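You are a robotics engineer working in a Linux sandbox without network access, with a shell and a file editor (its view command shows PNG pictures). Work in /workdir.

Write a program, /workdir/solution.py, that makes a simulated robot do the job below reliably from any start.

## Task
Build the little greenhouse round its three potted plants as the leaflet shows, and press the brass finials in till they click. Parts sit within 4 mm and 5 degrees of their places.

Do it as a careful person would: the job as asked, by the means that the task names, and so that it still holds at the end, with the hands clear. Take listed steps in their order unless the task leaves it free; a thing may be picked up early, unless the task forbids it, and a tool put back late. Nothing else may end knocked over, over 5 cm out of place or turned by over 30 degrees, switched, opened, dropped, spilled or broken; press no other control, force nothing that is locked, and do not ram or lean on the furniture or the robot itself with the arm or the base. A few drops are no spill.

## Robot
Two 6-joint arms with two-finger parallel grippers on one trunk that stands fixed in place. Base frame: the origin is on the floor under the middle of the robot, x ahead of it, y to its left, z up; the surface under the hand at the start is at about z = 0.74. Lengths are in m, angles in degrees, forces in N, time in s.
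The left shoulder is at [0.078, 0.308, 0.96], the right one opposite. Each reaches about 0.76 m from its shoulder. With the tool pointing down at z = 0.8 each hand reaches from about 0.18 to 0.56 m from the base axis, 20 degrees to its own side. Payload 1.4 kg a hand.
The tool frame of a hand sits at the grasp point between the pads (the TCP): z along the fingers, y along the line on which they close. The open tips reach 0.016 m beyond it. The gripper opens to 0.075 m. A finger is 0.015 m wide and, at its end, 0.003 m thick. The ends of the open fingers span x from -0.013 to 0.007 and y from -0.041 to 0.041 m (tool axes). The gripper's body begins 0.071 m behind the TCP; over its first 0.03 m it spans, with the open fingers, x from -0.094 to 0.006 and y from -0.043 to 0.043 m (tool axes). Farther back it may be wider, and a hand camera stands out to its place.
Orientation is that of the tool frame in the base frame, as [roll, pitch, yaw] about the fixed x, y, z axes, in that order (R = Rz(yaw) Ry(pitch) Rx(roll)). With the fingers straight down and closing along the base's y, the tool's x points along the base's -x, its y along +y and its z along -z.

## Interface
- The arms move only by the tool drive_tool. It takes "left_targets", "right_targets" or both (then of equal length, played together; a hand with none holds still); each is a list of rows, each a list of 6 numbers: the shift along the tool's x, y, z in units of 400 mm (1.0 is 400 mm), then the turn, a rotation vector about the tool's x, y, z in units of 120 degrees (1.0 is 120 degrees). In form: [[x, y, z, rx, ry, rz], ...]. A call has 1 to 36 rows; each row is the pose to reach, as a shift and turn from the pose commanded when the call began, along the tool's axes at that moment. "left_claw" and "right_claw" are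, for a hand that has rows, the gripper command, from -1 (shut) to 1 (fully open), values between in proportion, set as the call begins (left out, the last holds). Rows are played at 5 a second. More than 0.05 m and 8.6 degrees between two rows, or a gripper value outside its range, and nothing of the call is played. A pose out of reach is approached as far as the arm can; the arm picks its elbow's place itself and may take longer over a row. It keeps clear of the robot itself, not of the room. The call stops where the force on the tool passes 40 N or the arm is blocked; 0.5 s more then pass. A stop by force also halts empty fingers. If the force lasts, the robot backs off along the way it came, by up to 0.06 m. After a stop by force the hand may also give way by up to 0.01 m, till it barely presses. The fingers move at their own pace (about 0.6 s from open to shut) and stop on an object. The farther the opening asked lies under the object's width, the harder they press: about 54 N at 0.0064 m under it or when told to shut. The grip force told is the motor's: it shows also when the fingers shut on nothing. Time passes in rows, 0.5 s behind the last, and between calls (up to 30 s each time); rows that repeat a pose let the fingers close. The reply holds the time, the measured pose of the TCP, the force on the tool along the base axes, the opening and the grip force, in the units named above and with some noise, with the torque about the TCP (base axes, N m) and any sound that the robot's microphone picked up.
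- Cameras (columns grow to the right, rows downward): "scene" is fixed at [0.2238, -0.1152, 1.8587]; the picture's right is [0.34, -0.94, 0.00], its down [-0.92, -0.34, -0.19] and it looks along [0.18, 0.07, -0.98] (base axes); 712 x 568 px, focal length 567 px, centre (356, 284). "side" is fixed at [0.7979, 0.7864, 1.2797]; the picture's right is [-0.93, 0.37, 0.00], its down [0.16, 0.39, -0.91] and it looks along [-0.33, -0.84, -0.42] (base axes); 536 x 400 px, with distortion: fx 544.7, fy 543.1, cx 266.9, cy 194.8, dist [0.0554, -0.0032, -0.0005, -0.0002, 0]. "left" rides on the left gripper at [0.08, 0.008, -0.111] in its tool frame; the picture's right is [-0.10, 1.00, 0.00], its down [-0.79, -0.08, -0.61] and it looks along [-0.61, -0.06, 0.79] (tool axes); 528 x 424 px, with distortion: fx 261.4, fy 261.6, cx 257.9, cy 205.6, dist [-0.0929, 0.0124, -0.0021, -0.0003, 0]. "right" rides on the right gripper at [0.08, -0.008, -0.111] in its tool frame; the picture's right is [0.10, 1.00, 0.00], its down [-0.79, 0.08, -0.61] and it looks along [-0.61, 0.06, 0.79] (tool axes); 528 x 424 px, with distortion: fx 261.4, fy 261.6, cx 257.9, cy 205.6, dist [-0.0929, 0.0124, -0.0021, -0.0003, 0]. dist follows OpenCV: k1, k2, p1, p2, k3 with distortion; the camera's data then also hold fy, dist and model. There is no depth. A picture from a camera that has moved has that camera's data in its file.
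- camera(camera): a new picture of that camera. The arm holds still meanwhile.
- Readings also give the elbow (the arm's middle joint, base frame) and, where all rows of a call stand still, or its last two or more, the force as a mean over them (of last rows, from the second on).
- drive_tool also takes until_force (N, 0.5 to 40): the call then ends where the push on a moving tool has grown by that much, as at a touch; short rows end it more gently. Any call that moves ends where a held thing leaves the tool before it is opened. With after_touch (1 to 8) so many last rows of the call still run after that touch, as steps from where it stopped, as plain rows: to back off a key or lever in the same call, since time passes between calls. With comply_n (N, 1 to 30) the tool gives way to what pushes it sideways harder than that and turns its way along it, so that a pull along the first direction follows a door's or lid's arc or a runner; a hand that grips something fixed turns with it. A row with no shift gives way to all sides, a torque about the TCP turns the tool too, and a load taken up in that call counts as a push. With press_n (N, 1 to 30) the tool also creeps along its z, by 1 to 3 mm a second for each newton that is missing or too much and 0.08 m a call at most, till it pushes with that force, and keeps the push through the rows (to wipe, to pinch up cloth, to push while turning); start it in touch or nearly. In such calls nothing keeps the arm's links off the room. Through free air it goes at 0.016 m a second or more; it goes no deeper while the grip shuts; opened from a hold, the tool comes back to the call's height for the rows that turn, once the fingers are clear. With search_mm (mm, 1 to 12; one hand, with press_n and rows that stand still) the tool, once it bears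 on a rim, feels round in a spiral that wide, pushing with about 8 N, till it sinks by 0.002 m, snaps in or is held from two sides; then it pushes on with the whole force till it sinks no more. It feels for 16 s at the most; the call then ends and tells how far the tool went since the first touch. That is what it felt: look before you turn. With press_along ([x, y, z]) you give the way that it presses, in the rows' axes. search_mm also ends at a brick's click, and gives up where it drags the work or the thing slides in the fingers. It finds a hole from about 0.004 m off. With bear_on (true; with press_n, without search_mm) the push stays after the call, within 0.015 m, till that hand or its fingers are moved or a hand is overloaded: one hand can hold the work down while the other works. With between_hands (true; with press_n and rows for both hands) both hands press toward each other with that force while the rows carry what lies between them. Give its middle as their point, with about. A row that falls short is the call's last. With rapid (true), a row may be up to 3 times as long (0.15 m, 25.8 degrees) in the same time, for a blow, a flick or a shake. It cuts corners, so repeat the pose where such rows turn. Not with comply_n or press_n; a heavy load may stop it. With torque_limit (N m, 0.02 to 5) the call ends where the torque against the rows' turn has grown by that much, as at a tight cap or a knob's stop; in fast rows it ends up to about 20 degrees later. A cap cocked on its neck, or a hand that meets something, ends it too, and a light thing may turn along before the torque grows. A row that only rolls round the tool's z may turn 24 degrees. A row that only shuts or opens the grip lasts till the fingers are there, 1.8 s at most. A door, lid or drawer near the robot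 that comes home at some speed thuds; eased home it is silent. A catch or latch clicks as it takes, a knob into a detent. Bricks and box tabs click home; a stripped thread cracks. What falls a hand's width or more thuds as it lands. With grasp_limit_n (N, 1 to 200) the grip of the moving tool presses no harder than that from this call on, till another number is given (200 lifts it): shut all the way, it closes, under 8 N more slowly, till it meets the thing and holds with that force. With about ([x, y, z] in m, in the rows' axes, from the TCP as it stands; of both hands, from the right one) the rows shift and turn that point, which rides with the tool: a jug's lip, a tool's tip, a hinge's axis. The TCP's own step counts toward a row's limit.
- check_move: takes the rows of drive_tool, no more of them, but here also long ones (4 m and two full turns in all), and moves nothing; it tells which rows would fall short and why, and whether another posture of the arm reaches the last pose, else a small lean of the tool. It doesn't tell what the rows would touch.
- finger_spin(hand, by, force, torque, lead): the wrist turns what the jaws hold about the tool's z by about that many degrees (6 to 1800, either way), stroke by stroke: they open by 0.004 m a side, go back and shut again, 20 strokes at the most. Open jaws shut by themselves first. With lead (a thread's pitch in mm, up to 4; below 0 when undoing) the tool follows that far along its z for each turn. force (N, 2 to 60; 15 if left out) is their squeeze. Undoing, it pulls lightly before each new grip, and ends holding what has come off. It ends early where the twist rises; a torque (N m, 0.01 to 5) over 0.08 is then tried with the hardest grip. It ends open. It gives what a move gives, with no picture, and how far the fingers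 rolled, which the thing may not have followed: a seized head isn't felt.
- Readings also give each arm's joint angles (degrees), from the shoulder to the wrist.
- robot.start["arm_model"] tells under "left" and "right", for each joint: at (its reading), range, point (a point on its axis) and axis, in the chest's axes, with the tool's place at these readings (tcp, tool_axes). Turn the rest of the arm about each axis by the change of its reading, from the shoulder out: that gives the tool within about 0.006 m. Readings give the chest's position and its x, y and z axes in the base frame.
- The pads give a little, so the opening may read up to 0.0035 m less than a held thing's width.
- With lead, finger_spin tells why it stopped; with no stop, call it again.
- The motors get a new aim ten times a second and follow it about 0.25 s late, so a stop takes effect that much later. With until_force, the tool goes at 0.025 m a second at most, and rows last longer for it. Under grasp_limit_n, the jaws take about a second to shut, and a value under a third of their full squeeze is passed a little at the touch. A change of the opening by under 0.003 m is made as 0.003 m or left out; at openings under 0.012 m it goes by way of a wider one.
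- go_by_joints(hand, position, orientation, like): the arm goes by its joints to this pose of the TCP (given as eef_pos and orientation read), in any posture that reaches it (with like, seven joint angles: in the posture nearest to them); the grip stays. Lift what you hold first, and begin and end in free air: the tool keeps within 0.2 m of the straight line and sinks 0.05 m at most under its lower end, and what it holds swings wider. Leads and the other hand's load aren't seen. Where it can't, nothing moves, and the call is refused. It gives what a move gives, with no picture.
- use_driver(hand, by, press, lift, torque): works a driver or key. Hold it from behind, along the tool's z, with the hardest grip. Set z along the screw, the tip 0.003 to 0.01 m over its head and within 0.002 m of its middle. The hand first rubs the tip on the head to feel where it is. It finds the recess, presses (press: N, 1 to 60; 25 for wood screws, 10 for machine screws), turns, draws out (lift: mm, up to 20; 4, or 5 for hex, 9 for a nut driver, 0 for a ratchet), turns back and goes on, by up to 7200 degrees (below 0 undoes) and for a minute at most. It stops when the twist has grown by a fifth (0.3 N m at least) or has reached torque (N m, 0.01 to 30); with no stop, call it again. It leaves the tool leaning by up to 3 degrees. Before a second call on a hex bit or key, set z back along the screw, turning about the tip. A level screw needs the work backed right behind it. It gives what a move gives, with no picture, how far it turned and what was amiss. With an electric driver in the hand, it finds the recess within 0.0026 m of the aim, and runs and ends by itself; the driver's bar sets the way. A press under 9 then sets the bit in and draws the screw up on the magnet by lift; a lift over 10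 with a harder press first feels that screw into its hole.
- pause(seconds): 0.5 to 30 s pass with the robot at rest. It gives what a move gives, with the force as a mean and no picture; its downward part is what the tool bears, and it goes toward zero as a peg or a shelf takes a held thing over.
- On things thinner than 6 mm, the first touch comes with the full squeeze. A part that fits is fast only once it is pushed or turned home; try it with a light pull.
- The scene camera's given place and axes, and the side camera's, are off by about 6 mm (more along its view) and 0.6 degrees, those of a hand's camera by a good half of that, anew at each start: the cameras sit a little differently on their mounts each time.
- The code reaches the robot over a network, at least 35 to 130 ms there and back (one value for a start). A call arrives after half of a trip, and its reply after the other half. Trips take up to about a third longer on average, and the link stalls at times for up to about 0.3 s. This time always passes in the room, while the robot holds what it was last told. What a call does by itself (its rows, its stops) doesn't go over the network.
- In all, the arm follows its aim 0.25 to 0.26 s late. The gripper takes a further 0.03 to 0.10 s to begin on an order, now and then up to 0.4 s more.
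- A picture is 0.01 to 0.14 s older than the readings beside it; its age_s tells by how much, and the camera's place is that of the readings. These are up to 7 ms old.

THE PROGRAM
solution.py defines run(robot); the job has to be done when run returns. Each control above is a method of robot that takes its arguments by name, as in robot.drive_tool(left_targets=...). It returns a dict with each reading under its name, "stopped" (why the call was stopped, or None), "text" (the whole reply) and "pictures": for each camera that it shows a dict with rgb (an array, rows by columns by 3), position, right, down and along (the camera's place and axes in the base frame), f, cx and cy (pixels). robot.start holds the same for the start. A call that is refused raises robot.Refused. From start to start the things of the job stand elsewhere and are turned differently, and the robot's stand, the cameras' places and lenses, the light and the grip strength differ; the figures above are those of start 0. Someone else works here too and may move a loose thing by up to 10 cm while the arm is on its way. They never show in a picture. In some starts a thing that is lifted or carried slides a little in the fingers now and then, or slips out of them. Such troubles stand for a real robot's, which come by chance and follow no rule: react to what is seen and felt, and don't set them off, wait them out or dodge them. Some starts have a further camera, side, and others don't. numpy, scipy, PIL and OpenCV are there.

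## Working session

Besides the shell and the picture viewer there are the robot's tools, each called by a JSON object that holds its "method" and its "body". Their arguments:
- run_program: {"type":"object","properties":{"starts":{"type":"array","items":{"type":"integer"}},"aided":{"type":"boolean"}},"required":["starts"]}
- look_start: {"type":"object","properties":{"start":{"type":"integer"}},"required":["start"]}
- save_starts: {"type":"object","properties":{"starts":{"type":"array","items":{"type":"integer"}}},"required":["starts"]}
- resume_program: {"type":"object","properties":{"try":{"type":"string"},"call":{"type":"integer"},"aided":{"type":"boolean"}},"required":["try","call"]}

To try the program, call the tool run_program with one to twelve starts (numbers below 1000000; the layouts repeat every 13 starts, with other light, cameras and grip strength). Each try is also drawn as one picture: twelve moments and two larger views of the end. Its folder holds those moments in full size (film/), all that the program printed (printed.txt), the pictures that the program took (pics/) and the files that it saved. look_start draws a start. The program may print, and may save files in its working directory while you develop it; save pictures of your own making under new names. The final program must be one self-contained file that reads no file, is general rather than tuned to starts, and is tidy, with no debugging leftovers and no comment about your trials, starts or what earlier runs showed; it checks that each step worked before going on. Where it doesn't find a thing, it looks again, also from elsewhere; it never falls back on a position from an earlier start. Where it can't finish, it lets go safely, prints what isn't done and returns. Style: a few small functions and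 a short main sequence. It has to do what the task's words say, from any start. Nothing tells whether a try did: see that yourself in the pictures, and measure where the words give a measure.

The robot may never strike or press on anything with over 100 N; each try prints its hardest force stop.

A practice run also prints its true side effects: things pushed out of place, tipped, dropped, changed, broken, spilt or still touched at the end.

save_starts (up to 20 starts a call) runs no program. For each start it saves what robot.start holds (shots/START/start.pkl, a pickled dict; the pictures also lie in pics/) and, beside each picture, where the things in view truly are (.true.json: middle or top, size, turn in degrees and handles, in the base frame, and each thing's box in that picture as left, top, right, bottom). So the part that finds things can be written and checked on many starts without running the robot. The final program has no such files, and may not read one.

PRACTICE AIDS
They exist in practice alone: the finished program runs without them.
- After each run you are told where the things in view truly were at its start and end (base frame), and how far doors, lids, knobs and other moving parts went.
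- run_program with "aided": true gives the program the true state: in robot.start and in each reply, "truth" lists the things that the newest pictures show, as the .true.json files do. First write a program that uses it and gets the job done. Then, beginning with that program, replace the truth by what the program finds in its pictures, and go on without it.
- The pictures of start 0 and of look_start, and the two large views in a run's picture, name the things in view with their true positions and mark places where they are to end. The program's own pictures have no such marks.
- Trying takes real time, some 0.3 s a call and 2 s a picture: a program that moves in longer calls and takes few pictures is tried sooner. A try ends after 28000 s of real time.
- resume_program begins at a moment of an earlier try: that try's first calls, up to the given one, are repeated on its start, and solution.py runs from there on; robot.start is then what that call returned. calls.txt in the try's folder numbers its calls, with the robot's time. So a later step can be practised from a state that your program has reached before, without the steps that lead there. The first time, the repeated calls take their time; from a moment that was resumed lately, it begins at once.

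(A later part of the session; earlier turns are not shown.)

```bash
cd /workdir && wc -l src/*.py && cat src/h_work.py src/i_main.py
```

```text
   128 src/a_kin.py
   313 src/b_vis.py
   214 src/c_shapes.py
   293 src/d_arm.py
   295 src/e_shop.py
   244 src/f_plan.py
   214 src/g_find.py
   352 src/h_work.py
    21 src/i_main.py
  2074 total


# ---------------------------------------------------------------- taking, passing and setting parts

TIPS, HOVER, LOOSELY = mm((0, 0, 10)), 0.007, 4


def raised(T, height):
    return pose(height * Z) @ T


def held_grip(arm):
    return Grips(inv(arm.held.local)[None], np.array([arm.held.width]), np.zeros(1))


def attach(arm, part, grip):
    """Hang a part on the hand that has shut on it. The pads centre it and turn it square."""
    slip = twist_of(inv(arm.body.pose) @ part.pose @ grip.poses[0]) * (1, 0, 1, 0, 1, 0)
    part.put(arm.body, nudge(slip) @ inv(grip.poses[0]), doubt(1.2, 1.5))
    arm.held, part.width, part.home, part.plain = part, grip.widths[0], None, 0.0


def reach_round(shop, arm, part, grip, way, eyes):
    """Bring the open fingers round a part, looking again at each stage."""
    target = lambda distance: pose(distance * way) @ part.pose @ grip.taken()[0]
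    for distance in (STANDOFF, 0.012, 0.0):
        for _ in range(2):
            if arm.room(arm.ik(target(distance))) < 0 or not arm.line(target(distance)):
                raise Trouble(f"the {part.name} is out of reach")
            if distance == 0:
                arm.settle(target(0), TIPS, (0.0012, 0.0018, 0.035))
                break
            if not shop.look(eyes, part) and part.due > 25 and distance == STANDOFF:
                raise Trouble(f"the {part.name} no longer shows")
            if norm(arm.misses(target(distance), TIPS))[0] < 0.004:
                break
    if norm(arm.misses(target(0), TIPS))[0] > 0.004:
        raise Trouble(f"the fingers do not get round the {part.name}")


def shut(shop, arm, grip):
    """Shut the fingers. If what they meet is not as wide as it should be, open them again and say False."""
    width, skew = grip.widths[0], abs(grip.skews[0])
    arm.grip(0.0, 25 if skew else 200)
    if max(width - 0.004, 0.0009) < arm.opening < width + 0.003 + 0.0004 * skew:
        return True
    arm.grip(max(grip.opening()[0], min(arm.opening + 0.01, OPEN)))
    shop.draw_off(arm)
    return False


def take(shop, part, arm, grip, way):
    """Pick a part up, unless it turns out to lie so differently that the grip has to be chosen anew."""
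    opening, before = grip.opening()[0], part.pose
    starts = arm.ik(pose(np.array([[0.03], [0.015], [0]]) * unit(way + Z) + STANDOFF * way) @ part.pose @ grip.taken()[0])
    gaps = np.where(arm.room(starts) > 2, shop.gaps(arm, starts, opening, shop.standing()), -1)
    shop.go(arm, starts[np.minimum(gaps, 0.015).argmax()], opening)
    if not (shop.look([arm], part) or shop.look([arm], part)):
        shop.forget(part)
        raise Trouble(f"the {part.name} is not where it was seen")
    if norm(apply(part.pose, part.kind.feet) - apply(before, part.kind.feet)).max() > 0.008:
        return
    reach_round(shop, arm, part, grip, way, [arm])
    if not shut(shop, arm, grip):
        shop.forget(part)
        raise Trouble(f"the fingers have missed the {part.name}")
    attach(arm, part, grip)
    arm.line(highest(shop, arm, arm.body.pose, (0.05, 0.04, 0.032)), 0.008)
    if grip.skews[0]:
        arm.grip(0.0)


def let_go(shop, arm):
    part, arm.held = arm.held, None
    arm.relax()
    arm.grip(min(part.width + 0.011, OPEN))
    part.put(shop.mat, inv(shop.mat.pose) @ part.pose, doubt(1.5, 2))
    shop.draw_off(arm)


def fitting_pose(shop, part, goal, depth, height):
    """The pose of a part at some height over its goal on the base, moved as the parts that take it are moved from their places."""
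    mates = [p for p in shop.parts if p.home is not None and p.name not in POTS]
    feet, shifts = apply(raised(goal, height), part.kind.feet), []
    for foot, entry in zip(feet, apply(raised(goal, depth), part.kind.feet)):
        gaps = [m.shape.distance(apply(inv(m.home), entry))[0] for m in mates]
        mate = mates[np.argmin(gaps)] if min(gaps, default=1) < 0.012 else None
        shifts.append(apply(mate.local @ inv(mate.home), foot)[0] - foot if mate else 0 * foot)
    middle, shifts = feet.mean(0), np.array(shifts)
    levers = np.cross(np.eye(3), (feet - middle)[:, None]).transpose(0, 2, 1).reshape(-1, 3)
    tilt = np.linalg.solve(levers.T @ levers + 1e-4 * np.eye(3), levers.T @ shifts.ravel())
    return shop.base.pose @ pose(middle + shifts.mean(0), rot(tilt)) @ pose(-middle) @ raised(goal, height)


def clicked(shop):
    return "snap" in shop.heard or "click" in shop.heard


def press(shop, arm, eyes, tool):
    """Push the held part straight down, harder each time, till it clicks. Failing that, line it up anew and push again."""
    for most in (14, 20, 30):
        for force in np.linspace(6, most, 4):
            if clicked(shop) or not arm.push(force, arm.held.feet(), 0.12 * (force > 12)):
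                break
        arm.relax()
        if clicked(shop):
            break
        arm.held.unsettle(1.5, 2)
        shop.jolt(2)
        shop.look(eyes, arm.held)
        arm.line(tool(0.001), 0.002, free=False)
    return clicked(shop)


def height_left(arm, T, feet):
    return -arm.misses(T, feet)[:, 2].min()


def sink(arm, T, feet, within, force, caught=0):
    """Lower the held part to a tool pose in short moves. Where it catches, bear on it with a sway, up to this force."""
    least = height_left(arm, T, feet)
    while (left := height_left(arm, T, feet)) > within and caught <= (3 if force else 1):
        step = min(left, 0.003 if caught else 0.008)
        if caught < 2:
            arm.follow(arm.straight(raised(T, left - step - 0.001 - 0.002 * caught), 0.004), free=False)
        else:
            arm.push(force * (caught - 1) / 2, feet, 0.3)
            arm.relax()
        caught = caught + 1 if least - height_left(arm, T, feet) < step / 3 else 0
        least = min(least, height_left(arm, T, feet))
    return left <= within


def see_held(shop, eyes, part):
    if not (shop.look(eyes, part) or shop.look(eyes, part)):
        raise Trouble(f"the {part.name} does not show in the hand")


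def enter(shop, arm, eyes, tool, depth):
    """Line the held part up over its opening and dip it in; where it meets the rim, lift it and try a little aside."""
    part, bite, bearing = arm.held, min(depth, 0.005), shop.random.uniform(0, 360)
    within = (part.kind.leeway, 0.003, 0.022)
    for attempt, aside in enumerate((0, 0, 0.001, 0.001, 0.001)):
        guess = pose(turn(Z, bearing + 120 * attempt) @ X * aside)
        for _ in range(4):
            feet, T = part.feet(), arm.over(guess @ tool(depth), HOVER)
            if worst(arm.amiss(T, feet, within)[0]) < 1.3:
                break
            near = norm(arm.misses(T, feet)).max() < 0.005
            if arm.settle(T, feet, within) and near:
                break
            see_held(shop, eyes, part)
        feet, T = part.feet(), tool(depth - bite)
        for more in (0, 0.002, 0.004):
            arm.dip(more + height_left(arm, T, feet))
            if height_left(arm, T, feet) < bite / 2:
                return True
        if sink(arm, T, feet, bite / 2, part.kind.force, 2):
            return True
        arm.line(arm.over(tool(depth), HOVER + 0.002), 0.004, free=False)
        part.unsettle(1.5, 2)
        shop.jolt(1.5)
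        see_held(shop, eyes, part)
    return False


def lower(shop, arm, eyes, tool, height):
    """Bring a part that has entered its opening down to a height, and see that it has truly got there."""
    part = arm.held
    for _ in range(3):
        sink(arm, tool(height), part.feet(), 0.0012, part.kind.force)
        arm.relax()
        part.unsettle(1.5, 2)
        shop.jolt(1.5)
        shop.look(eyes, part)
        miss = arm.misses(tool(height), part.feet())
        if norm(miss[:, :2]).max() > 0.004 or miss[:, 2].min() > -0.0025:
            break
    return norm(miss[:, :2]).max() <= 0.004 and miss[:, 2].min() > -0.0025


def guide_in(shop, arm, eyes, tool, depth, drop):
    """Take the held part from over its opening to where it is let go. A pane is held loosely once it runs in its slots."""
    slots = arm.held.kind.slots
    if not enter(shop, arm, eyes, tool, depth) or (slots and not enter(shop, arm, eyes, tool, slots)):
        return False
    if slots:
        arm.grip(0.0, LOOSELY)
    return all(lower(shop, arm, eyes, tool, height) for height in ([slots * 0.6] if slots else []) + [drop])


def highest(shop, arm, T, heights):
    """The tool pose raised by the first of these heights that the arm reaches with room to spare."""
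    poses = raised(T, np.array(heights)[:, None])
    q = arm.ik(poses)
    easy = (arm.room(q) > 2) & (shop.gaps(arm, q, arm.opening, shop.standing()) > 0.01)
    return poses[easy.argmax() if easy.any() else -1]


def post_watcher(shop, arm, tool, depth):
    """Bring the other hand's camera to where it adds most to the sight of the held part's feet. Gives the arms to look from."""
    part, other = arm.held, shop.other(arm)
    points = np.vstack([apply(tool(depth + h) @ part.local, part.kind.feet) for h in (0, 0.012)] + [apply(tool(depth) @ part.local, part.shape.middle)])
    ghosts = arm.bodies + [b for h in (0, depth / 2) for b in arm.ghost(tool(h))] + arm.ghost(tool(0) @ pose(-STANDOFF * Z))
    judge = lambda ways: 3 * np.log(shop.blur(arm, tool(depth + HOVER), ways))
    return [arm] + [other] * shop.watch(other, points, ghosts, judge=judge)


def set_in_place(shop, arm, depth, goal, drop):
    """Line the held part up over its place under both cameras, lower it in and let go."""
    part = arm.held
    tool = lambda height: fitting_pose(shop, part, goal, depth, height) @ inv(part.local)
    shop.go(arm, arm.ik(highest(shop, arm, tool(depth), (0.03, 0.022, 0.015))))
    eyes, feet = post_watcher(shop, arm, tool, depth), part.feet()
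    part.unsettle(2.5, 3.5)
    see_held(shop, eyes, part)
    if norm(part.feet() - feet).max() > 0.006:
        return
    inside = guide_in(shop, arm, eyes, tool, depth, drop)
    if part.name == "finial":
        inside = clicked(shop) or (inside and press(shop, arm, eyes, tool))
    if not inside:
        arm.line(tool(depth + 0.015), 0.006, free=False)
        arm.grip(0.0)
        shop.jolt(3)
        raise Trouble(f"the {part.name} does not go in")
    let_go(shop, arm)
    part.put(shop.base, inv(shop.base.pose) @ fitting_pose(shop, part, goal, depth, 0), doubt(1.5, 1.5))
    shop.jolt(1.5)
    if not shop.look(eyes, part):
        shop.forget(part)
        raise Trouble(f"the {part.name} does not show at its place")


def set_down(shop, arm, spot):
    """Lay the held part on a free spot of the mat."""
    part = arm.held
    shop.go(arm, arm.ik(raised(spot, 0.025) @ inv(part.local)))
    part.unsettle(2.5, 3.5)
    shop.look([arm], part)
    T, middle = spot @ inv(part.local), apply(part.local, part.shape.middle)
    arm.line(raised(T, 0.006), free=False)
    sink(arm, T, middle, 0.001, 0)
    if height_left(arm, T, middle) > 0.007:
        arm.line(raised(T, 0.03), free=False)
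        raise Trouble(f"something is in the way of laying the {part.name} down")
    let_go(shop, arm)
    part.put(shop.mat, *lying(part.shape, *apply(part.local, part.shape.middle)[0, :2], (inv(shop.mat.pose) @ spot)[:3, :3]))


def meeting(shop, arm, plan, grip):
    """Joint angles at which an arm offers its part, and those from which the other comes to take it with this grip."""
    part, other = arm.held, shop.other(arm)
    meetings = plan.meetings(arm, 3000)
    takes = meetings @ part.local @ grip.poses[0]
    poses = [(arm, meetings), (arm, meetings @ pose(-0.05 * Z)), (other, takes), (other, takes @ pose(-0.05 * Z))]
    left = np.min([a.room(a.ik(T)) for a, T in poses], 0)
    costs = np.where(left > 4, 6 * norm(arm.ik(meetings) - arm.q) - np.minimum(left, 25) + 8 * arm.qualms(meetings), np.inf)
    if part.name in POTS:
        costs += 200 * (1 - (meetings @ part.local)[:, 2, 2])
    for i in best_few(costs, 60):
        q = np.array([a.ik(T[i]) for a, T in poses])
        gaps = shop.gaps(arm, q[:2], arm.opening, shop.standing()), shop.gaps(other, q[2:], 0.03, shop.standing())
        if np.min(gaps) > 0.025 and shop.gaps(other, q[2:], 0.03, arm.ghost(meetings[i])).min() > 0.008:
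            return q[0], q[3]
    raise Trouble("the hands find no place to meet")


def hand_over(shop, arm, plan, grip):
    """Pass the held part to the other hand."""
    part, other = arm.held, shop.other(arm)
    offer, approach = meeting(shop, arm, plan, grip)
    shop.go(arm, offer)
    shop.go(other, approach, grip.opening()[0])
    part.unsettle(2.5, 3.5)
    see_held(shop, [other, arm], part)
    reach_round(shop, other, part, grip, -other.body.pose[:3, 2], [other, arm])
    if not shut(shop, other, grip):
        raise Trouble(f"the {other.hand} hand has missed the {part.name}")
    opening, arm.held = min(part.width + 0.016, OPEN), None
    attach(other, part, grip)
    arm.grip(opening)
    arm.line(arm.body.pose @ pose(-0.05 * Z))
    shop.park(arm)


# ---------------------------------------------------------------- the steps of the leaflet

def fetch(shop, name, place, depth):
    """Pick up the spare part of a name that is easiest to bring to a place."""
    if not spare(shop, name):
        raise Trouble(f"no {name} is in sight")
    cost, part, *first = min((Plan(shop, part, place, depth).first_grip() for part in spare(shop, name)), key=lambda f: f[0])
    if not np.isfinite(cost):
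        shop.forget(part)
        raise Trouble(f"no grip on the {name} leads to its place")
    take(shop, part, *first)


def carry_on(shop, arm, place, depth):
    """Take the held part one stage nearer to its place."""
    plan = Plan(shop, arm.held, place, depth)
    _, what, how = plan.onward(arm, held_grip(arm))[0]
    if what == "place":
        set_in_place(shop, arm, depth, *how)
    elif what == "pass":
        hand_over(shop, arm, plan, how)
    else:
        set_down(shop, arm, how if what else plan.refuge(arm))


def seated(shop, name, place):
    """Whether a part has been seen to sit at this place. It then counts as built in."""
    for part, goal in itertools.product(shop.parts, place @ KINDS[name].turns):
        if part.name == name and part.parent is shop.base and (name != "finial" or clicked(shop)):
            if norm(apply(part.local, part.shape.corners) - apply(goal, part.shape.corners)).max() < 0.0036:
                part.home = goal
                return True
    return False


def fit(shop, name, place, depth):
    """Do one step of the leaflet, trying again after whatever goes wrong. True if the part sits."""
    shop.berths[len(RACKED):], shop.heard, searches = [(name, shop.base, place)], "", 0
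    for arm in shop.arms:
        arm.shunned.clear()
    for _ in range(24):
        try:
            if arm := next((a for a in shop.arms if a.held), None):
                carry_on(shop, arm, place, depth)
            else:
                take_stock(shop, name)
                searches += not spare(shop, name)
                if not seated(shop, name, place):
                    fetch(shop, name, place, depth)
        except Trouble as trouble:
            print(f"A setback: {trouble}.")
            for arm in shop.arms:
                arm.shunned.append(arm.body.pose)
        if seated(shop, name, place) or searches == 3:
            break
    return seated(shop, name, place)


def stand_down(shop):
    """Lay down whatever is still held, and take the hands away."""
    for _ in range(4):
        with contextlib.suppress(Trouble):
            for arm in shop.arms:
                if arm.held:
                    set_down(shop, arm, Plan(shop, arm.held, np.eye(4), 0).refuge(arm))
            return shop.clear_away()


def build(shop):
    """Go through the leaflet in its order, as far as that works. Gives the number of steps that are done."""
    for done, (name, place, depth) in enumerate(STEPS):
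        if not fit(shop, name, place, depth / 1000):
            return done
    return len(STEPS)


def run(robot):
    shop, done = Shop(robot), 0
    try:
        survey(shop)
        done = build(shop)
    except Trouble as trouble:
        print(f"Stopped: {trouble}.")
    finally:
        stand_down(shop)
        left = [name for name, _, _ in STEPS[done:]]
        print(f"Not built in: {', '.join(left)}." if left else "The greenhouse is built.")
```

```bash
cd /workdir && cat src/c_shapes.py src/d_arm.py
```

```text
# ---------------------------------------------------------------- the kit: measures in mm, about the middle of the base on the mat

SQUARE, ROUND = rectangle(-1, 1, -1, 1), circle(0, 0, 1, 24)
BOTH = (-1, 1)
CORNERS = [(46 * a, 80 * b) for a in BOTH for b in BOTH]
UPRIGHT, FLAT = np.eye(3), turn(Y, 90)
MAT_TOP, TABLE_DEPTH, ROOF_PITCH = 0.749, 0.009, 31.8


def mat_shape():
    outline = rectangle(-215, 145, -400, 400)
    racks = [block(10, 365, 220, 34, 0, 17, "wood"), block(-162.5, 365, 81, 30, 0, 9, "wood")]
    racks += [block(x + 4.95 * s, 225, 6, 70, 0, 16, "wood") for x in (110, 58, 6, -46) for s in BOTH]
    racks += [block(x + 6.35 * s, 225, 6, 80, 0, 10, "wood") for x in (-105, -165) for s in BOTH]
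    return Shape([slab(outline, -0.1, 0, "mat"), slab(outline, -9, -0.1, "wood")] + racks)


def base_shape():
    holes = [block(x, y, 9, 9, 21, 21.05, "hole") for x, y in CORNERS]
    rings = [slab(circle(0, y, radius, 24), low, high, material) for y in (-48, 0, 48)
             for radius, low, high, material in ((21.6, 21, 22.6, "grey"), (16.5, 22.6, 22.65, "wood"))]
    return Shape([block(0, 0, 132, 200, 0, 21, "wood")] + holes + rings)


def pot_shape(colour, plant):
    return Shape(turned([(0, 15), (38, 21.2)], colour, ROUND) + [slab(ROUND * 18.7, 38, 38.05, "hole")]
                 + turned([(38, 15), (50, 18), (59, 9)], plant, circle(0, 0, 1, 8)))


def post_shape():
    quarters = [block(5.35 * a, 5.35 * b, 7.3, 7.3, 16, 115.7, "white") for a in BOTH for b in BOTH]
    tenons = [(0, 3.2), (2, 4.6), (16, 4.6)], [(115.7, 4.6), (130, 4.6), (132, 3.2)]
    return Shape(quarters + [block(0, 0, 9.2, 9.2, 16, 115.7, "hole")] + [s for t in tenons for s in turned(t, "white", SQUARE)])


def pane_shape(width, mullions):
    sides = [block(0, s * (width - 6.4) / 2, 2.6, 6.4, 0, 99, "frame") for s in BOTH]
    rails = [block(0, 0, 2.6, width - 12.8, z, z + 4, "frame") for z in (0, 95)]
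    return Shape(sides + rails + [block(0, y, 2.6, 2, 4, 95, "frame") for y in mullions] + [block(0, 0, 2.4, width, 0, 99, "glass")])


def eaves_shape():
    bars = [block(46 * s, 0, 24, 184, 0, 12, "white") for s in BOTH] + [block(0, 73.5 * s, 68, 37, 0, 12, "white") for s in BOTH]
    holes = [block(x, y, 10, 10, -0.05, 12.05, "hole") for x, y in CORNERS]
    return Shape(bars + holes + [block(0, 66 * s, 51, 6.2, 12, 12.05, "hole") for s in BOTH])


def gable_shape():
    solids = [block(0, 0, 6, 48, 0, 10, "white"), block(0, 0, 6, 13.6, 10, 44, "white"), slab(circle(0, 27, 7.5), -3.05, 3.05, "frame", 0)]
    for s in BOTH:
        solids += [slab([(6.8 * s, 10), (61.5 * s, 10), (61.5 * s, 19.7), (6.8 * s, 53.6)], -3, 3, "white", 0),
                   block(0, 64.75 * s, 6, 6.5, 10, 24.6, "white")]
    return Shape(solids)


def ridge_shape():
    ends = [block(0, 77.5 * s, 12, 15, 0, 4, "white") for s in BOTH] + [block(0, 76 * s, 4.6, 4.6, 18, 18.05, "hole") for s in BOTH]
    return Shape([block(0, 0, 12, 170, 4, 18, "white"), block(0, 0, 12, 124, 0, 4, "white")] + ends)


def finial_shape():
    return Shape(turned([(0, 1.5), (1, 1.9), (8, 1.9), (8, 5.4), (9.5, 5.4), (11, 3), (15, 6), (23, 6), (27, 1.9), (34, 0.6)], "brass"))


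def roof_shape():
    frame = [block(0, 78 * s, 58, 4, 0, 2.8, "frame") for s in BOTH] + [block(27 * s, 0, 4, 152, 0, 2.8, "frame") for s in BOTH]
    frame += [block(0, 26 * s, 50, 2, 0, 2.8, "frame") for s in BOTH]
    return Shape(frame + turned([(2.8, 4), (9, 4), (9, 6.1), (18, 6.1)], "brass") + [block(0, 0, 58, 160, 0, 2.6, "glass")])


def surroundings():
    """The table, the leaning leaflet and the things beside the mat, as far as the arms have to keep off them."""
    leaflet = slab([(155, -9), (450, -9), (450, 260), (330, 260)], -400, 340, "paper", 1)
    neighbours = [slab(rectangle(-20, 500, 425, 900), -9, 45, "glass"), slab(rectangle(-20, 500, 530, 900), -9, 215, "glass")]
    return Shape([slab(rectangle(-260, 500, -408, 1200), -45, -9, "table"), leaflet] + neighbours)


TRUNK = Shape([slab(rectangle(-120, 158, -435, 435), 770, 868, "clutter"), block(0, 0, 150, 150, 0, 1700, "clutter")]
              + [slab(circle(60, 300 * s, 55, 8), 860, 1000, "clutter") for s in BOTH])


class Kind:
    """A sort of part: its shape, how many turns about its z leave it as it is, the points by which it meets its place,
    its pinches (point, closing axis, width, how far the tips go past the point, cost), and the attitudes in which it can lie."""

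    def __init__(self, shape, turns, feet, pinches, rests, spacing=9, skews=(0,), drops=(0,), leeway=0.7, force=5, slots=None):
        self.rests, self.leeway, self.force, self.slots = rests, leeway / 1000, force, slots
        self.shape, self.turns = shape, pose(R=turn(Z, np.arange(turns) * 360 / turns))
        self.feet, self.pinches, self.skews, self.drops = mm(*feet), pinches, np.array(skews), mm(*drops)
        steps = [np.linspace(a, b, int((b - a) * 1000 / spacing) + 2) for a, b in zip(shape.low, shape.high)]
        grid = np.array(list(itertools.product(*steps)))
        points = np.vstack([grid[shape.distance(grid) < 0.0005], shape.corners[::max(1, len(shape.corners) // 40)]])
        self.balls = np.c_[points, np.full(len(points), 0.002)]


def pane_kind(width, mullions, skews):
    top = [((0, y, z), X, 3, 8, y / 60 + (z - 88) / 12) for y in np.arange(0, width / 2 - 10, 12) for z in (88, 95)]
    side = [((0, width / 2 - 9, z), X, 3, 8, 1) for z in (30, 55, 80)]
    return Kind(pane_shape(width, mullions), 2, [(0, s * width / 2, 0) for s in BOTH], top + side, [FLAT], 14, skews, (0, 9, 18), force=4, slots=0.1)


POTS = {"blue": "aloe", "red": "moss", "yellow": "houseleek"}
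KINDS = {colour: Kind(pot_shape(colour, plant), 24, [(0, 0, 0)], [((0, 0, 33), Y, 41, 9, 0)], [UPRIGHT, turn(Y, 81)], leeway=1.2, force=2)
         for colour, plant in POTS.items()}
KINDS.update(
    post=Kind(post_shape(), 4, [(0, 0, 0)], [((0, 0, z), Y, 18, bite, abs(z - 80) / 70 + (13 - bite) / 5)
                                             for z in (35, 55, 75, 92, 106) for bite in (13, 8)], [FLAT], force=9),
    wide=pane_kind(150, (-25, 25), range(-20, 21, 4)),
    narrow=pane_kind(82, (0,), (0,)),
    eaves=Kind(eaves_shape(), 2, [(x, y, 0) for x, y in CORNERS],
               [((46, y, 7), X, 24, 5, abs(y) / 50) for y in (-36, -18, 0, 18, 36)]
               + [((x, 73.5, 7), Y, 37, 5, 0.4 + abs(x) / 50) for x in (-15, 0, 15)], [UPRIGHT], 12),
    gable=Kind(gable_shape(), 2, [(0, 24 * s, 0) for s in BOTH],
               [((0, y, z), X, 6, 9, y / 30) for y, z in ((0, 32), (12, 38), (26, 31), (45, 21))] + [((0, 0, 2), Y, 48, 3, 1)],
               [FLAT], leeway=0.4),
    ridge=Kind(ridge_shape(), 2, [(0, 66 * s, 0) for s in BOTH],
               [((0, y, 11), X, 12, 7, y / 45) for y in (0, 20, 45, 72)] + [((0, 25, 9), Z, 18, 5, 1)], [UPRIGHT, FLAT], leeway=0.5),
    finial=Kind(finial_shape(), 24, [(0, 0, 0)], [((0, 0, 19), Y, 12, 4, 0)], [FLAT], leeway=0.4),
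    roof=Kind(roof_shape(), 2, [(29 * a, 66 * b, 0) for a in BOTH for b in BOTH],
              [((0, 0, 14), turn(Z, a) @ X, 12, 6, 0) for a in range(0, 180, 15)]
              + [((x, 71, 1.4), Z, 3, 8, 1.5) for x in (-12, 12)] + [((20, y, 1.4), Z, 3, 8, 1) for y in (-50, 50)], [UPRIGHT], 14, force=2))


def roof_place(side):
    slope = turn(Y, side * ROOF_PITCH)
    return pose(mm(61.2 * side, 0, 143) - slope @ mm(29 * side, 0, 0), slope)


# The leaflet's steps in order: what goes where, and how far above its place a part comes free.
STEPS = [("red", pose(mm(0, 0, 21)), 4), ("blue", pose(mm(0, 48, 21)), 4), ("yellow", pose(mm(0, -48, 21)), 4)]
STEPS += [("post", pose(mm(x, y, 5)), 16) for x, y in ((46, -80), (-46, -80), (46, 80), (-46, 80))]
STEPS += [("wide", pose(mm(46 * s, 0, 21)), 116) for s in (1, -1)]
STEPS += [("narrow", pose(mm(0, 80 * s, 21), turn(Z, 90)), 116) for s in BOTH]
STEPS += [("eaves", pose(mm(0, 0, 121)), 16)]
STEPS += [("gable", pose(mm(0, 66 * s, 123), turn(Z, 90)), 10) for s in BOTH]
STEPS += [("ridge", pose(mm(0, 0, 163)), 14)]
STEPS += [("finial", pose(mm(0, 76 * s, 173)), 8) for s in BOTH]
STEPS += [("roof", roof_place(s), 8) for s in (1, -1)]

RACKED = [("post", mm(x, 365, 1)) for x in (-80, -20, 40, 100)]
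RACKED += [(kind, mm(x, 225, 0)) for kind, xs in (("wide", (110, 58)), ("narrow", (6, -46)), ("gable", (-105, -165))) for x in xs]
LOOSE = ["eaves", "ridge", "roof", "roof", "red", "blue", "yellow", "finial", "finial"]

# ---------------------------------------------------------------- the hand and arm: what they hide and what they may touch

# Sections of a finger along the tool's z: its extent in x, and its inner and outer face beyond half the opening.
FINGER = np.array([[16, -5.3, 5.2, 0, 2.7], [6, -14.5, 5.2, -0.1, 4.2], [-6, -25.8, 5.2, 0.5, 6.5], [-18, -36.5, 5.2, 1.2, 9.8],
                   [-30, -48.5, 5.2, 2, 15.3], [-42, -67, 5.2, 2.7, 20.4], [-52, -86, 5.2, 3.3, 24.1], [-62, -90, 5.2, 3.5, 27]])
OPEN = 0.075


def finger_balls():
    rows = []
    for z, count in ((14.6, 3), (8, 4), (0, 4), (-8, 5), (-18, 5), (-29, 5), (-41, 5), (-53, 6)):
        low, high, inner, outer = (np.interp(-z, -FINGER[:, 0], column) for column in FINGER.T[1:])
        radius = (outer - inner) / 2
        rows += [(x, inner + radius, z, radius) for x in np.linspace(low + radius, high - radius, count)]
    return np.array(rows) / 1000


FINGER_BALLS = finger_balls()
PALM_BALLS = np.array([(x, y, -76, 14) for x in (-81, -56, -32, -7) for y in (-34, -11, 11, 34)]
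                      + [(-44, 0, z, 34) for z in (-110, -140)] + [(x, 0, -121, 10) for x in (5, 25, 45, 65)] + [(86, 0, -119, 21)]) / 1000
LINK_BALLS = {1: mm((0, 0, 130, 50), (0, 0, 200, 50), (0, 0, 264, 55)),
              2: mm((60, 0, 60, 48), (120, 0, 60, 42), (180, 0, 60, 42), (245, 0, 60, 45)),
              3: mm((40, 0, 45, 38), (74, 0, 50, 38), (74, 0, 0, 38))}


def finger_shape(side):
    sections = [np.insert(rectangle(low, high, side * inner, side * outer), 2, z, 1) for z, low, high, inner, outer in FINGER]
    return Shape([(a, b, "finger") for a, b in zip(sections, sections[1:])])


FINGERS = [finger_shape(s) for s in BOTH]
PALM = Shape([block(-44, 0, 102, 96, -92, -60, "clutter"), slab(circle(-44, 0, 34, 8), -170, -92, "clutter"),
              block(30, 0, 90, 16, -129, -115, "clutter"), block(87, 0, 30, 40, -137, -116, "clutter")])
LINKS = {1: Shape([block(0, 0, 80, 90, 0, 300, "clutter")]), 2: Shape([block(125, 0, 320, 76, 20, 100, "clutter")]),
         3: Shape([block(55, 0, 110, 72, -36, 86, "clutter")])}
MOUNTS = {"left": pose(mm(80, 8, -111), rot(np.radians([-28.4, -31.35, 91.8]))),
          "right": pose(mm(80, -8, -111), rot(np.radians([-30.5, -27.7, 81.15])))}


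def carried(T, balls):
    centres = apply(T, balls[..., :3])
    return np.concatenate([centres, np.broadcast_to(balls[..., 3:], centres.shape[:-1] + (1,))], -1)


def hand_balls(T, opening):
    """Balls (x, y, z, radius) that fill the hand at each of the tool poses."""
    finger = FINGER_BALLS + np.asarray(opening)[..., None, None] * (0, 0.5, 0, 0)
    return np.concatenate([carried(T, finger), carried(T, finger * (1, -1, 1, 1)), carried(T, PALM_BALLS)], -2)


def hand_bodies(opening=OPEN):
    palm = Body("hand", PALM)
    return [palm] + [Body("finger", shape, palm, pose(s * opening / 2 * Y)) for s, shape in zip(BOTH, FINGERS)]


def clearance(balls, bodies, enough=0.03):
    """For each set of balls (sets x balls x 4), the least distance to the bodies, up to what is enough."""
    flat = balls.reshape(-1, 4)
    gaps = np.full(len(flat), enough)
    reach = flat[:, 3] + enough
    for body in bodies:
        T, shape = body.pose, body.shape
        middle, half = apply(T, shape.middle)[0], np.abs(T[:3, :3]) @ (shape.high - shape.middle)
        near = np.flatnonzero(np.abs(flat[:, 2] - middle[2]) < half[2] + reach)
        for axis in (1, 0):
            near = near[np.abs(flat[near, axis] - middle[axis]) < half[axis] + reach[near]]
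        for some in np.array_split(near, len(near) // 20000 + 1) if len(near) else ():
            gaps[some] = np.minimum(gaps[some], shape.distance(apply(inv(T), flat[some, :3])) - flat[some, 3])
    return gaps.reshape(balls.shape[:-1]).min(-1)


# ---------------------------------------------------------------- an arm: where it truly is, and moving it against its friction

class Errors:
    """A Kalman filter for how an arm differs from its readings: where it stands, and several terms for each joint."""

    # Degrees for: offset, play, a remainder that holds only nearby, sag, and waves along the joint's range.
    SPREAD = np.radians([2.0, 0.07, 0.25, 0.5, 0.4, 0.4, 0.15, 0.15])
    PLAY, NEARBY = 1, 2

    def __init__(self, hand):
        self.hand = hand
        self.mean = np.zeros(6 + 6 * len(self.SPREAD))
        self.joints = self.mean[6:].reshape(6, -1)
        self.joints[:, self.PLAY] = np.radians(-0.14)
        self.cov = np.diag(np.r_[mm(8, 8, 3), np.radians([0.1, 0.1, 0.6]), np.tile(self.SPREAD, 6)] ** 2)

    @property
    def stand(self):
        return nudge(self.mean[:6])

    def terms(self, q, strain=0.0):
        one = np.ones_like(q)
        lever = jacobian(self.hand, q)[..., 2, :] / 0.5
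        return np.stack([one, one * strain, one, lever, np.sin(q), np.cos(q), np.sin(3 * q), np.cos(3 * q)], -1)

    def offset(self, q, strain=0.0):
        return (self.terms(q, strain) * self.joints).sum(-1)

    def travel(self, change):
        """The nearby remainder fades as the joints move on."""
        keep = np.exp(-norm(change) / np.radians(40)) * 0.99
        nearby = np.arange(6 + self.NEARBY, len(self.mean), len(self.SPREAD))
        self.mean[nearby] *= keep
        self.cov[nearby] *= keep
        self.cov[:, nearby] *= keep
        self.cov[nearby, nearby] += (1 - keep ** 2) * self.SPREAD[self.NEARBY] ** 2

    def slopes(self, q, strain):
        """The tool's shift and turn, in its own axes, for each unknown."""
        T = fk(self.hand, q)
        stand = np.block([[np.eye(3), np.cross(np.eye(3), T[:3, 3]).T], [np.zeros((3, 3)), np.eye(3)]])
        joints = (jacobian(self.hand, q)[..., None] * self.terms(q, strain)).reshape(6, -1)
        return np.kron(np.eye(2), T[:3, :3].T) @ np.c_[stand, joints]

    def learn(self, slopes, before, after, twist):
        gain = self.cov @ slopes.T @ np.linalg.inv(before)
        self.mean += gain @ twist
        self.cov -= gain @ (before - after) @ gain.T


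def worst(miss):
    """The largest of the misses sideways, in height and in turn."""
    return max(norm(miss[:-1, :2].ravel()), norm(miss[:-1, 2]), norm(miss[-1]))


class Arm:
    """Joint angles here are those of the links, as well as they are known; aims are what the motors are told."""

    STIFFNESS = np.array([80, 80, 80, 10, 10, 10.0])

    def __init__(self, shop, hand):
        self.shop, self.hand, self.errors = shop, hand, Errors(hand)
        self.body, *self.fingers = hand_bodies()
        self.links = {k: Body("link", shape) for k, shape in LINKS.items()}
        self.bodies = [self.body] + self.fingers + list(self.links.values())
        self.eye = Body("eye", None, self.body, MOUNTS[hand])
        self.lag = np.radians([[0.5, 1.4, 1.1, 1.0, 0.75, 0.7]] * 2)
        self.strain = np.zeros(6)
        self.held = self.reading = self.aim = None
        self.shunned = []

    def read(self, reply):
        q = np.radians(np.delete(reply[self.hand + "_joint angles"], 2) - JOINT_ZERO) * JOINT_SIGNS[self.hand]
        J = jacobian(self.hand, q)[:3]
        q = q + J.T @ np.linalg.solve(J @ J.T + 0.012 * np.eye(3), reply[self.hand + "_eef_pos"] - fk(self.hand, q)[:3, 3])
        if self.reading is None:
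            self.reading = self.aim = q
        self.errors.travel(q - self.reading)
        self.strain = np.clip(self.strain + (q - self.reading) / np.radians(0.13), -1, 1)
        self.reading, self.opening = q, reply[self.hand + "_opening"]
        self.force = np.array(reply[self.hand + "_force"])
        self.update()

    def update(self):
        self.q = self.reading + self.errors.offset(self.reading, self.strain)
        self.show(self.q)

    def show(self, q):
        """Put the arm's bodies at these joint angles."""
        frames = self.frames(q)
        self.body.put(None, frames[-1])
        for k, link in self.links.items():
            link.put(None, frames[k])
        for s, finger in zip(BOTH, self.fingers):
            finger.put(self.body, pose(s * self.opening / 2 * Y))

    def frames(self, q):
        stand = self.errors.stand
        return [stand @ T for T in chain(self.hand, q)]

    def ik(self, T):
        return ik(self.hand, inv(self.errors.stand) @ T)

    def room(self, q):
        return np.minimum(room(q - self.errors.joints[:, 0]), np.degrees(q[..., 2] - LOW[2]) + 2)

    def balls(self, q, opening):
        """Balls that fill the hand and the links, and how far the hand keeps from its own arm and from where the robot
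        would stop it for the sake of its trunk."""
        frames = self.frames(q)
        hand = hand_balls(frames[-1], opening)
        links = np.concatenate([carried(frames[k], balls) for k, balls in LINK_BALLS.items()], -2)
        own = (norm(links[..., :3] - hand[..., -1:, :3]) - links[..., 3] - hand[..., -1:, 3]).min(-1)
        close = frames[-1][..., 0, 3] < 0.38
        if close.any():
            as_read = hand_balls(fk(self.hand, self.motors(q[close])), np.broadcast_to(opening, close.shape)[close])
            own[close] = np.minimum(own[close], clearance(as_read, [self.shop.trunk], 0.05) - 0.014)
        return np.concatenate([hand, links[..., 1:, :]], -2), own

    def qualms(self, T):
        """A cost for tool poses near those at which something has gone wrong."""
        return sum(1.5 * np.exp(-(norm(T[:, :3, 3] - bad[:3, 3]) / 0.06) ** 2 - norm(rotvec(inv(bad) @ T) / 0.5) ** 2) for bad in self.shunned)

    def hop(self, aim):
        """Give the motors an aim close by. Going by joints stirs the other joints less than a row does. False if refused."""
        T = fk(self.hand, aim)
        angles = Rotation.from_matrix(T[:3, :3]).as_euler("xyz", degrees=True)
        like = np.insert(np.degrees(aim) * JOINT_SIGNS[self.hand] + JOINT_ZERO, 2, 0)
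        try:
            self.shop.call("go_by_joints", hand=self.hand, position=T[:3, 3].tolist(), orientation=angles.tolist(), like=like.tolist())
        except Trouble:
            return False
        self.aim = aim
        self.shop.check_holds()
        return True

    def sync(self):
        """Make the aim known by sending the arm to where it is."""
        self.hop(self.reading)

    def play(self, aims, opening=None, **options):
        """Send the motors through these aims, a row each. False if the robot stopped on the way."""
        rows, last = [], self.aim
        for aim in np.clip(aims, LOW, HIGH):
            T = fk(self.hand, np.linspace(last, aim, 5))
            steps = 4 * twist_of(inv(T[:-1]) @ T[1:])
            count = int(max(norm(steps[:, :3]).max() / 0.046, norm(steps[:, 3:]).max() / np.radians(7.9))) + 1
            rows += list(np.linspace(last, aim, count + 1)[1:])
            last = aim
        if opening is not None:
            options[self.hand + "_claw"] = float(np.clip(2 * opening / OPEN - 1, -1, 1))
        for some in np.array_split(np.array(rows), (len(rows) + 35) // 36):
            twists = twist_of(inv(fk(self.hand, self.aim)) @ fk(self.hand, some)) / np.repeat([0.4, np.radians(120)], 3)
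            stopped = self.shop.call("drive_tool", **{self.hand + "_targets": twists.tolist()}, **options)["stopped"]
            self.aim = self.reading if stopped else some[-1]
            if stopped:
                self.sync()
            self.shop.check_holds()
            if stopped:
                return False
        return True

    def motors(self, q):
        return q - self.errors.offset(q - self.errors.joints[:, 0])

    def slack(self):
        return self.aim - self.motors(self.q)

    def lead(self, lean):
        """How far the aims must be ahead for the joints to move up (lean 1), move down (-1), or rest with the least strain (0)."""
        return (self.lag[0] * (lean + 1) + self.lag[1] * (lean - 1)) / 2

    def aims_for(self, path):
        """Aims that lead each joint by its lag in the way it is going."""
        lean, leans = np.zeros(6), []
        for step in np.diff(np.vstack([self.q, path]), axis=0):
            lean = np.clip(lean + step / np.radians(0.03), -1, 1)
            leans.append(lean)
        return self.motors(path) + self.lead(np.array(leans)), lean

    def follow(self, path, opening=None, free=True):
        """Go along joint angles. In free air, learn from the end of the move how far each joint lags."""
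        aims, lean = self.aims_for(np.vstack([path, path[-1]]))
        done = self.play(aims, opening)
        if done and free:
            for lag, s in zip(self.lag, (1, -1)):
                lag += 0.6 * (lean == s) * np.clip(s * self.slack() - lag, -0.01, 0.01)
            self.lag = np.clip(self.lag, np.radians(0.1), np.radians(3.5))
        return done

    def travel(self, corners, opening=None):
        """Make a long move. The robot may fall a little short of its rows on the way, so the aim is made known anew."""
        path = self.paced(corners)
        for some in np.array_split(path, (len(path) + 31) // 32):
            done = self.follow(some, opening) and np.abs(self.q - some[-1]).max() < np.radians(12)
            self.sync()
            if not done:
                break
        return done

    def paced(self, corners, pace=0.04):
        """Rows along straight joint moves through the corners, slower at each of them."""
        rows = []
        for start, end in zip(corners, corners[1:]):
            T = fk(self.hand, np.linspace(start, end, 12))
            steps = twist_of(inv(T[:-1]) @ T[1:])
            way = max(norm(steps[:, :3]).sum(), 0.32 * norm(steps[:, 3:]).sum(), 0.25 * np.abs(end - start).max(), 1e-6)
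            done = 0.0
            while done < way:
                done += min(pace, 0.012 + 0.8 * done, 0.008 + 0.5 * (way - done))
                rows.append(start + min(done / way, 1) * (end - start))
        return np.array(rows)

    def straight(self, T, pace):
        """Joint angles along a straight move of the tool."""
        start = self.body.pose
        twist = twist_of(inv(start) @ T)
        count = int(max(norm(twist[:3]), 0.3 * norm(twist[3:])) / pace) + 1
        return self.ik(start @ nudge(np.linspace(0, 1, count + 1)[1:, None] * twist))

    def line(self, T, pace=0.01, opening=None, free=True):
        path = self.straight(T, pace)
        if np.abs(np.diff(np.vstack([self.q, path]), axis=0)).max() > np.radians(30):
            raise Trouble(f"the {self.hand} arm can't go straight there")
        return self.follow(path, opening, free)

    def grip(self, opening, force=200):
        return self.play([self.aim] * (2 if force > 60 else 6), opening, grasp_limit_n=force)

    def relax(self):
        """Ease the joints till their friction alone holds them, so that nothing springs when the fingers let go."""
        eased = self.motors(self.q) + np.clip(self.slack(), 0.7 * self.lead(-1), 0.7 * self.lead(1))
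        if np.abs(eased - self.aim).max() > np.radians(0.2) and not self.hop(eased):
            self.play([eased])

    def ghost(self, T):
        """Bodies that stand for the arm with its tool at another pose."""
        self.show(self.ik(T))
        bodies = [Body(b.name, b.shape, None, b.pose) for b in self.bodies]
        self.show(self.q)
        return bodies

    def misses(self, T, points):
        """How far points of the tool frame have to go yet for the tool to be at a pose."""
        return apply(T, points) - apply(self.body.pose, points)

    def over(self, T, height):
        """The tool pose from which the shoulder alone lowers the tool to a pose."""
        q = self.ik(T)
        return self.frames(q + height / jacobian(self.hand, q)[2, 1] * np.eye(6)[1])[-1]

    def dip(self, depth):
        """Lower the tool by the shoulder alone: the other joints stay stuck, so the tool keeps its line."""
        steps = np.linspace(0, depth, int(abs(depth) / 0.003) + 2)[1:, None]
        return self.follow(self.q - steps / jacobian(self.hand, self.q)[2, 1] * np.eye(6)[1], free=False)

    def amiss(self, T, points, within):
        """How far the tool is off a pose, and how each joint changes that, in units of what is allowed sideways, in height
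        and in turn. Sideways counts what a dip would leave."""
        here, J = self.body.pose, jacobian(self.hand, self.q)
        moves = J[:3].T + np.cross(J[3:].T, (apply(here, points) - here[:3, 3])[:, None])
        down = moves[:, 1].mean(0)
        W = (np.eye(3) - np.outer(Z, down * (1, 1, 0) / down[2])) / np.array([within[0], within[0], within[1]]) / np.sqrt(len(points))
        return (np.vstack([self.misses(T, points) @ W, rotvec(T @ inv(here)) / within[2]]),
                np.concatenate([(moves @ W).transpose(0, 2, 1), J[None, 3:] / within[2]]))

    def settle(self, T, points, within, tries=14):
        """Bring the tool to a pose. Every joint that is moved sticks and slips a little, so each try moves only those
        that are needed."""
        for _ in range(tries):
            miss, A = self.amiss(T, points, within)
            if worst(miss) < 1:
                return True
            scatter = np.radians([0.06, 0.15, 0.1, 0.12, 0.16, 0.22] + np.array([0, 0.12, 0.3, 0.12, 0, 0]) / np.cos(min(self.q[2] - 0.24, 0)))
            options = []
            for used in itertools.product((0, 1), repeat=6):
                B = (A * used).reshape(-1, 6)
                step = np.linalg.solve(B.T @ B + 100 * np.eye(6), B.T @ miss.ravel())
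                left = miss - A @ step
                options.append((np.sum(left ** 2) + np.sum((B * scatter) ** 2) + 1e3 * max(worst(left) - 0.8, 0), list(step)))
            if not self.follow(self.q + np.array(min(options)[1])[None]):
                break
        return False

    def push(self, force, points, sway=0.0):
        """Bear down on points of the tool frame by the give of the joints, swaying once round by a share of the force."""
        ring = turn(Z, np.arange(0, 450, 45)) @ X * sway * force
        forces = np.vstack([np.outer([0.3, 0.6, 1], -force * Z), ring[:len(ring) * bool(sway)] - force * Z, -force * Z])
        lever = apply(self.body.pose, points).mean(0) - self.body.pose[:3, 3]
        torques = np.c_[forces, np.cross(lever, forces)] @ jacobian(self.hand, self.q)
        return self.play(self.motors(self.q) + torques / self.STIFFNESS + self.lead(np.clip(torques / 0.15, -1, 1)))
```

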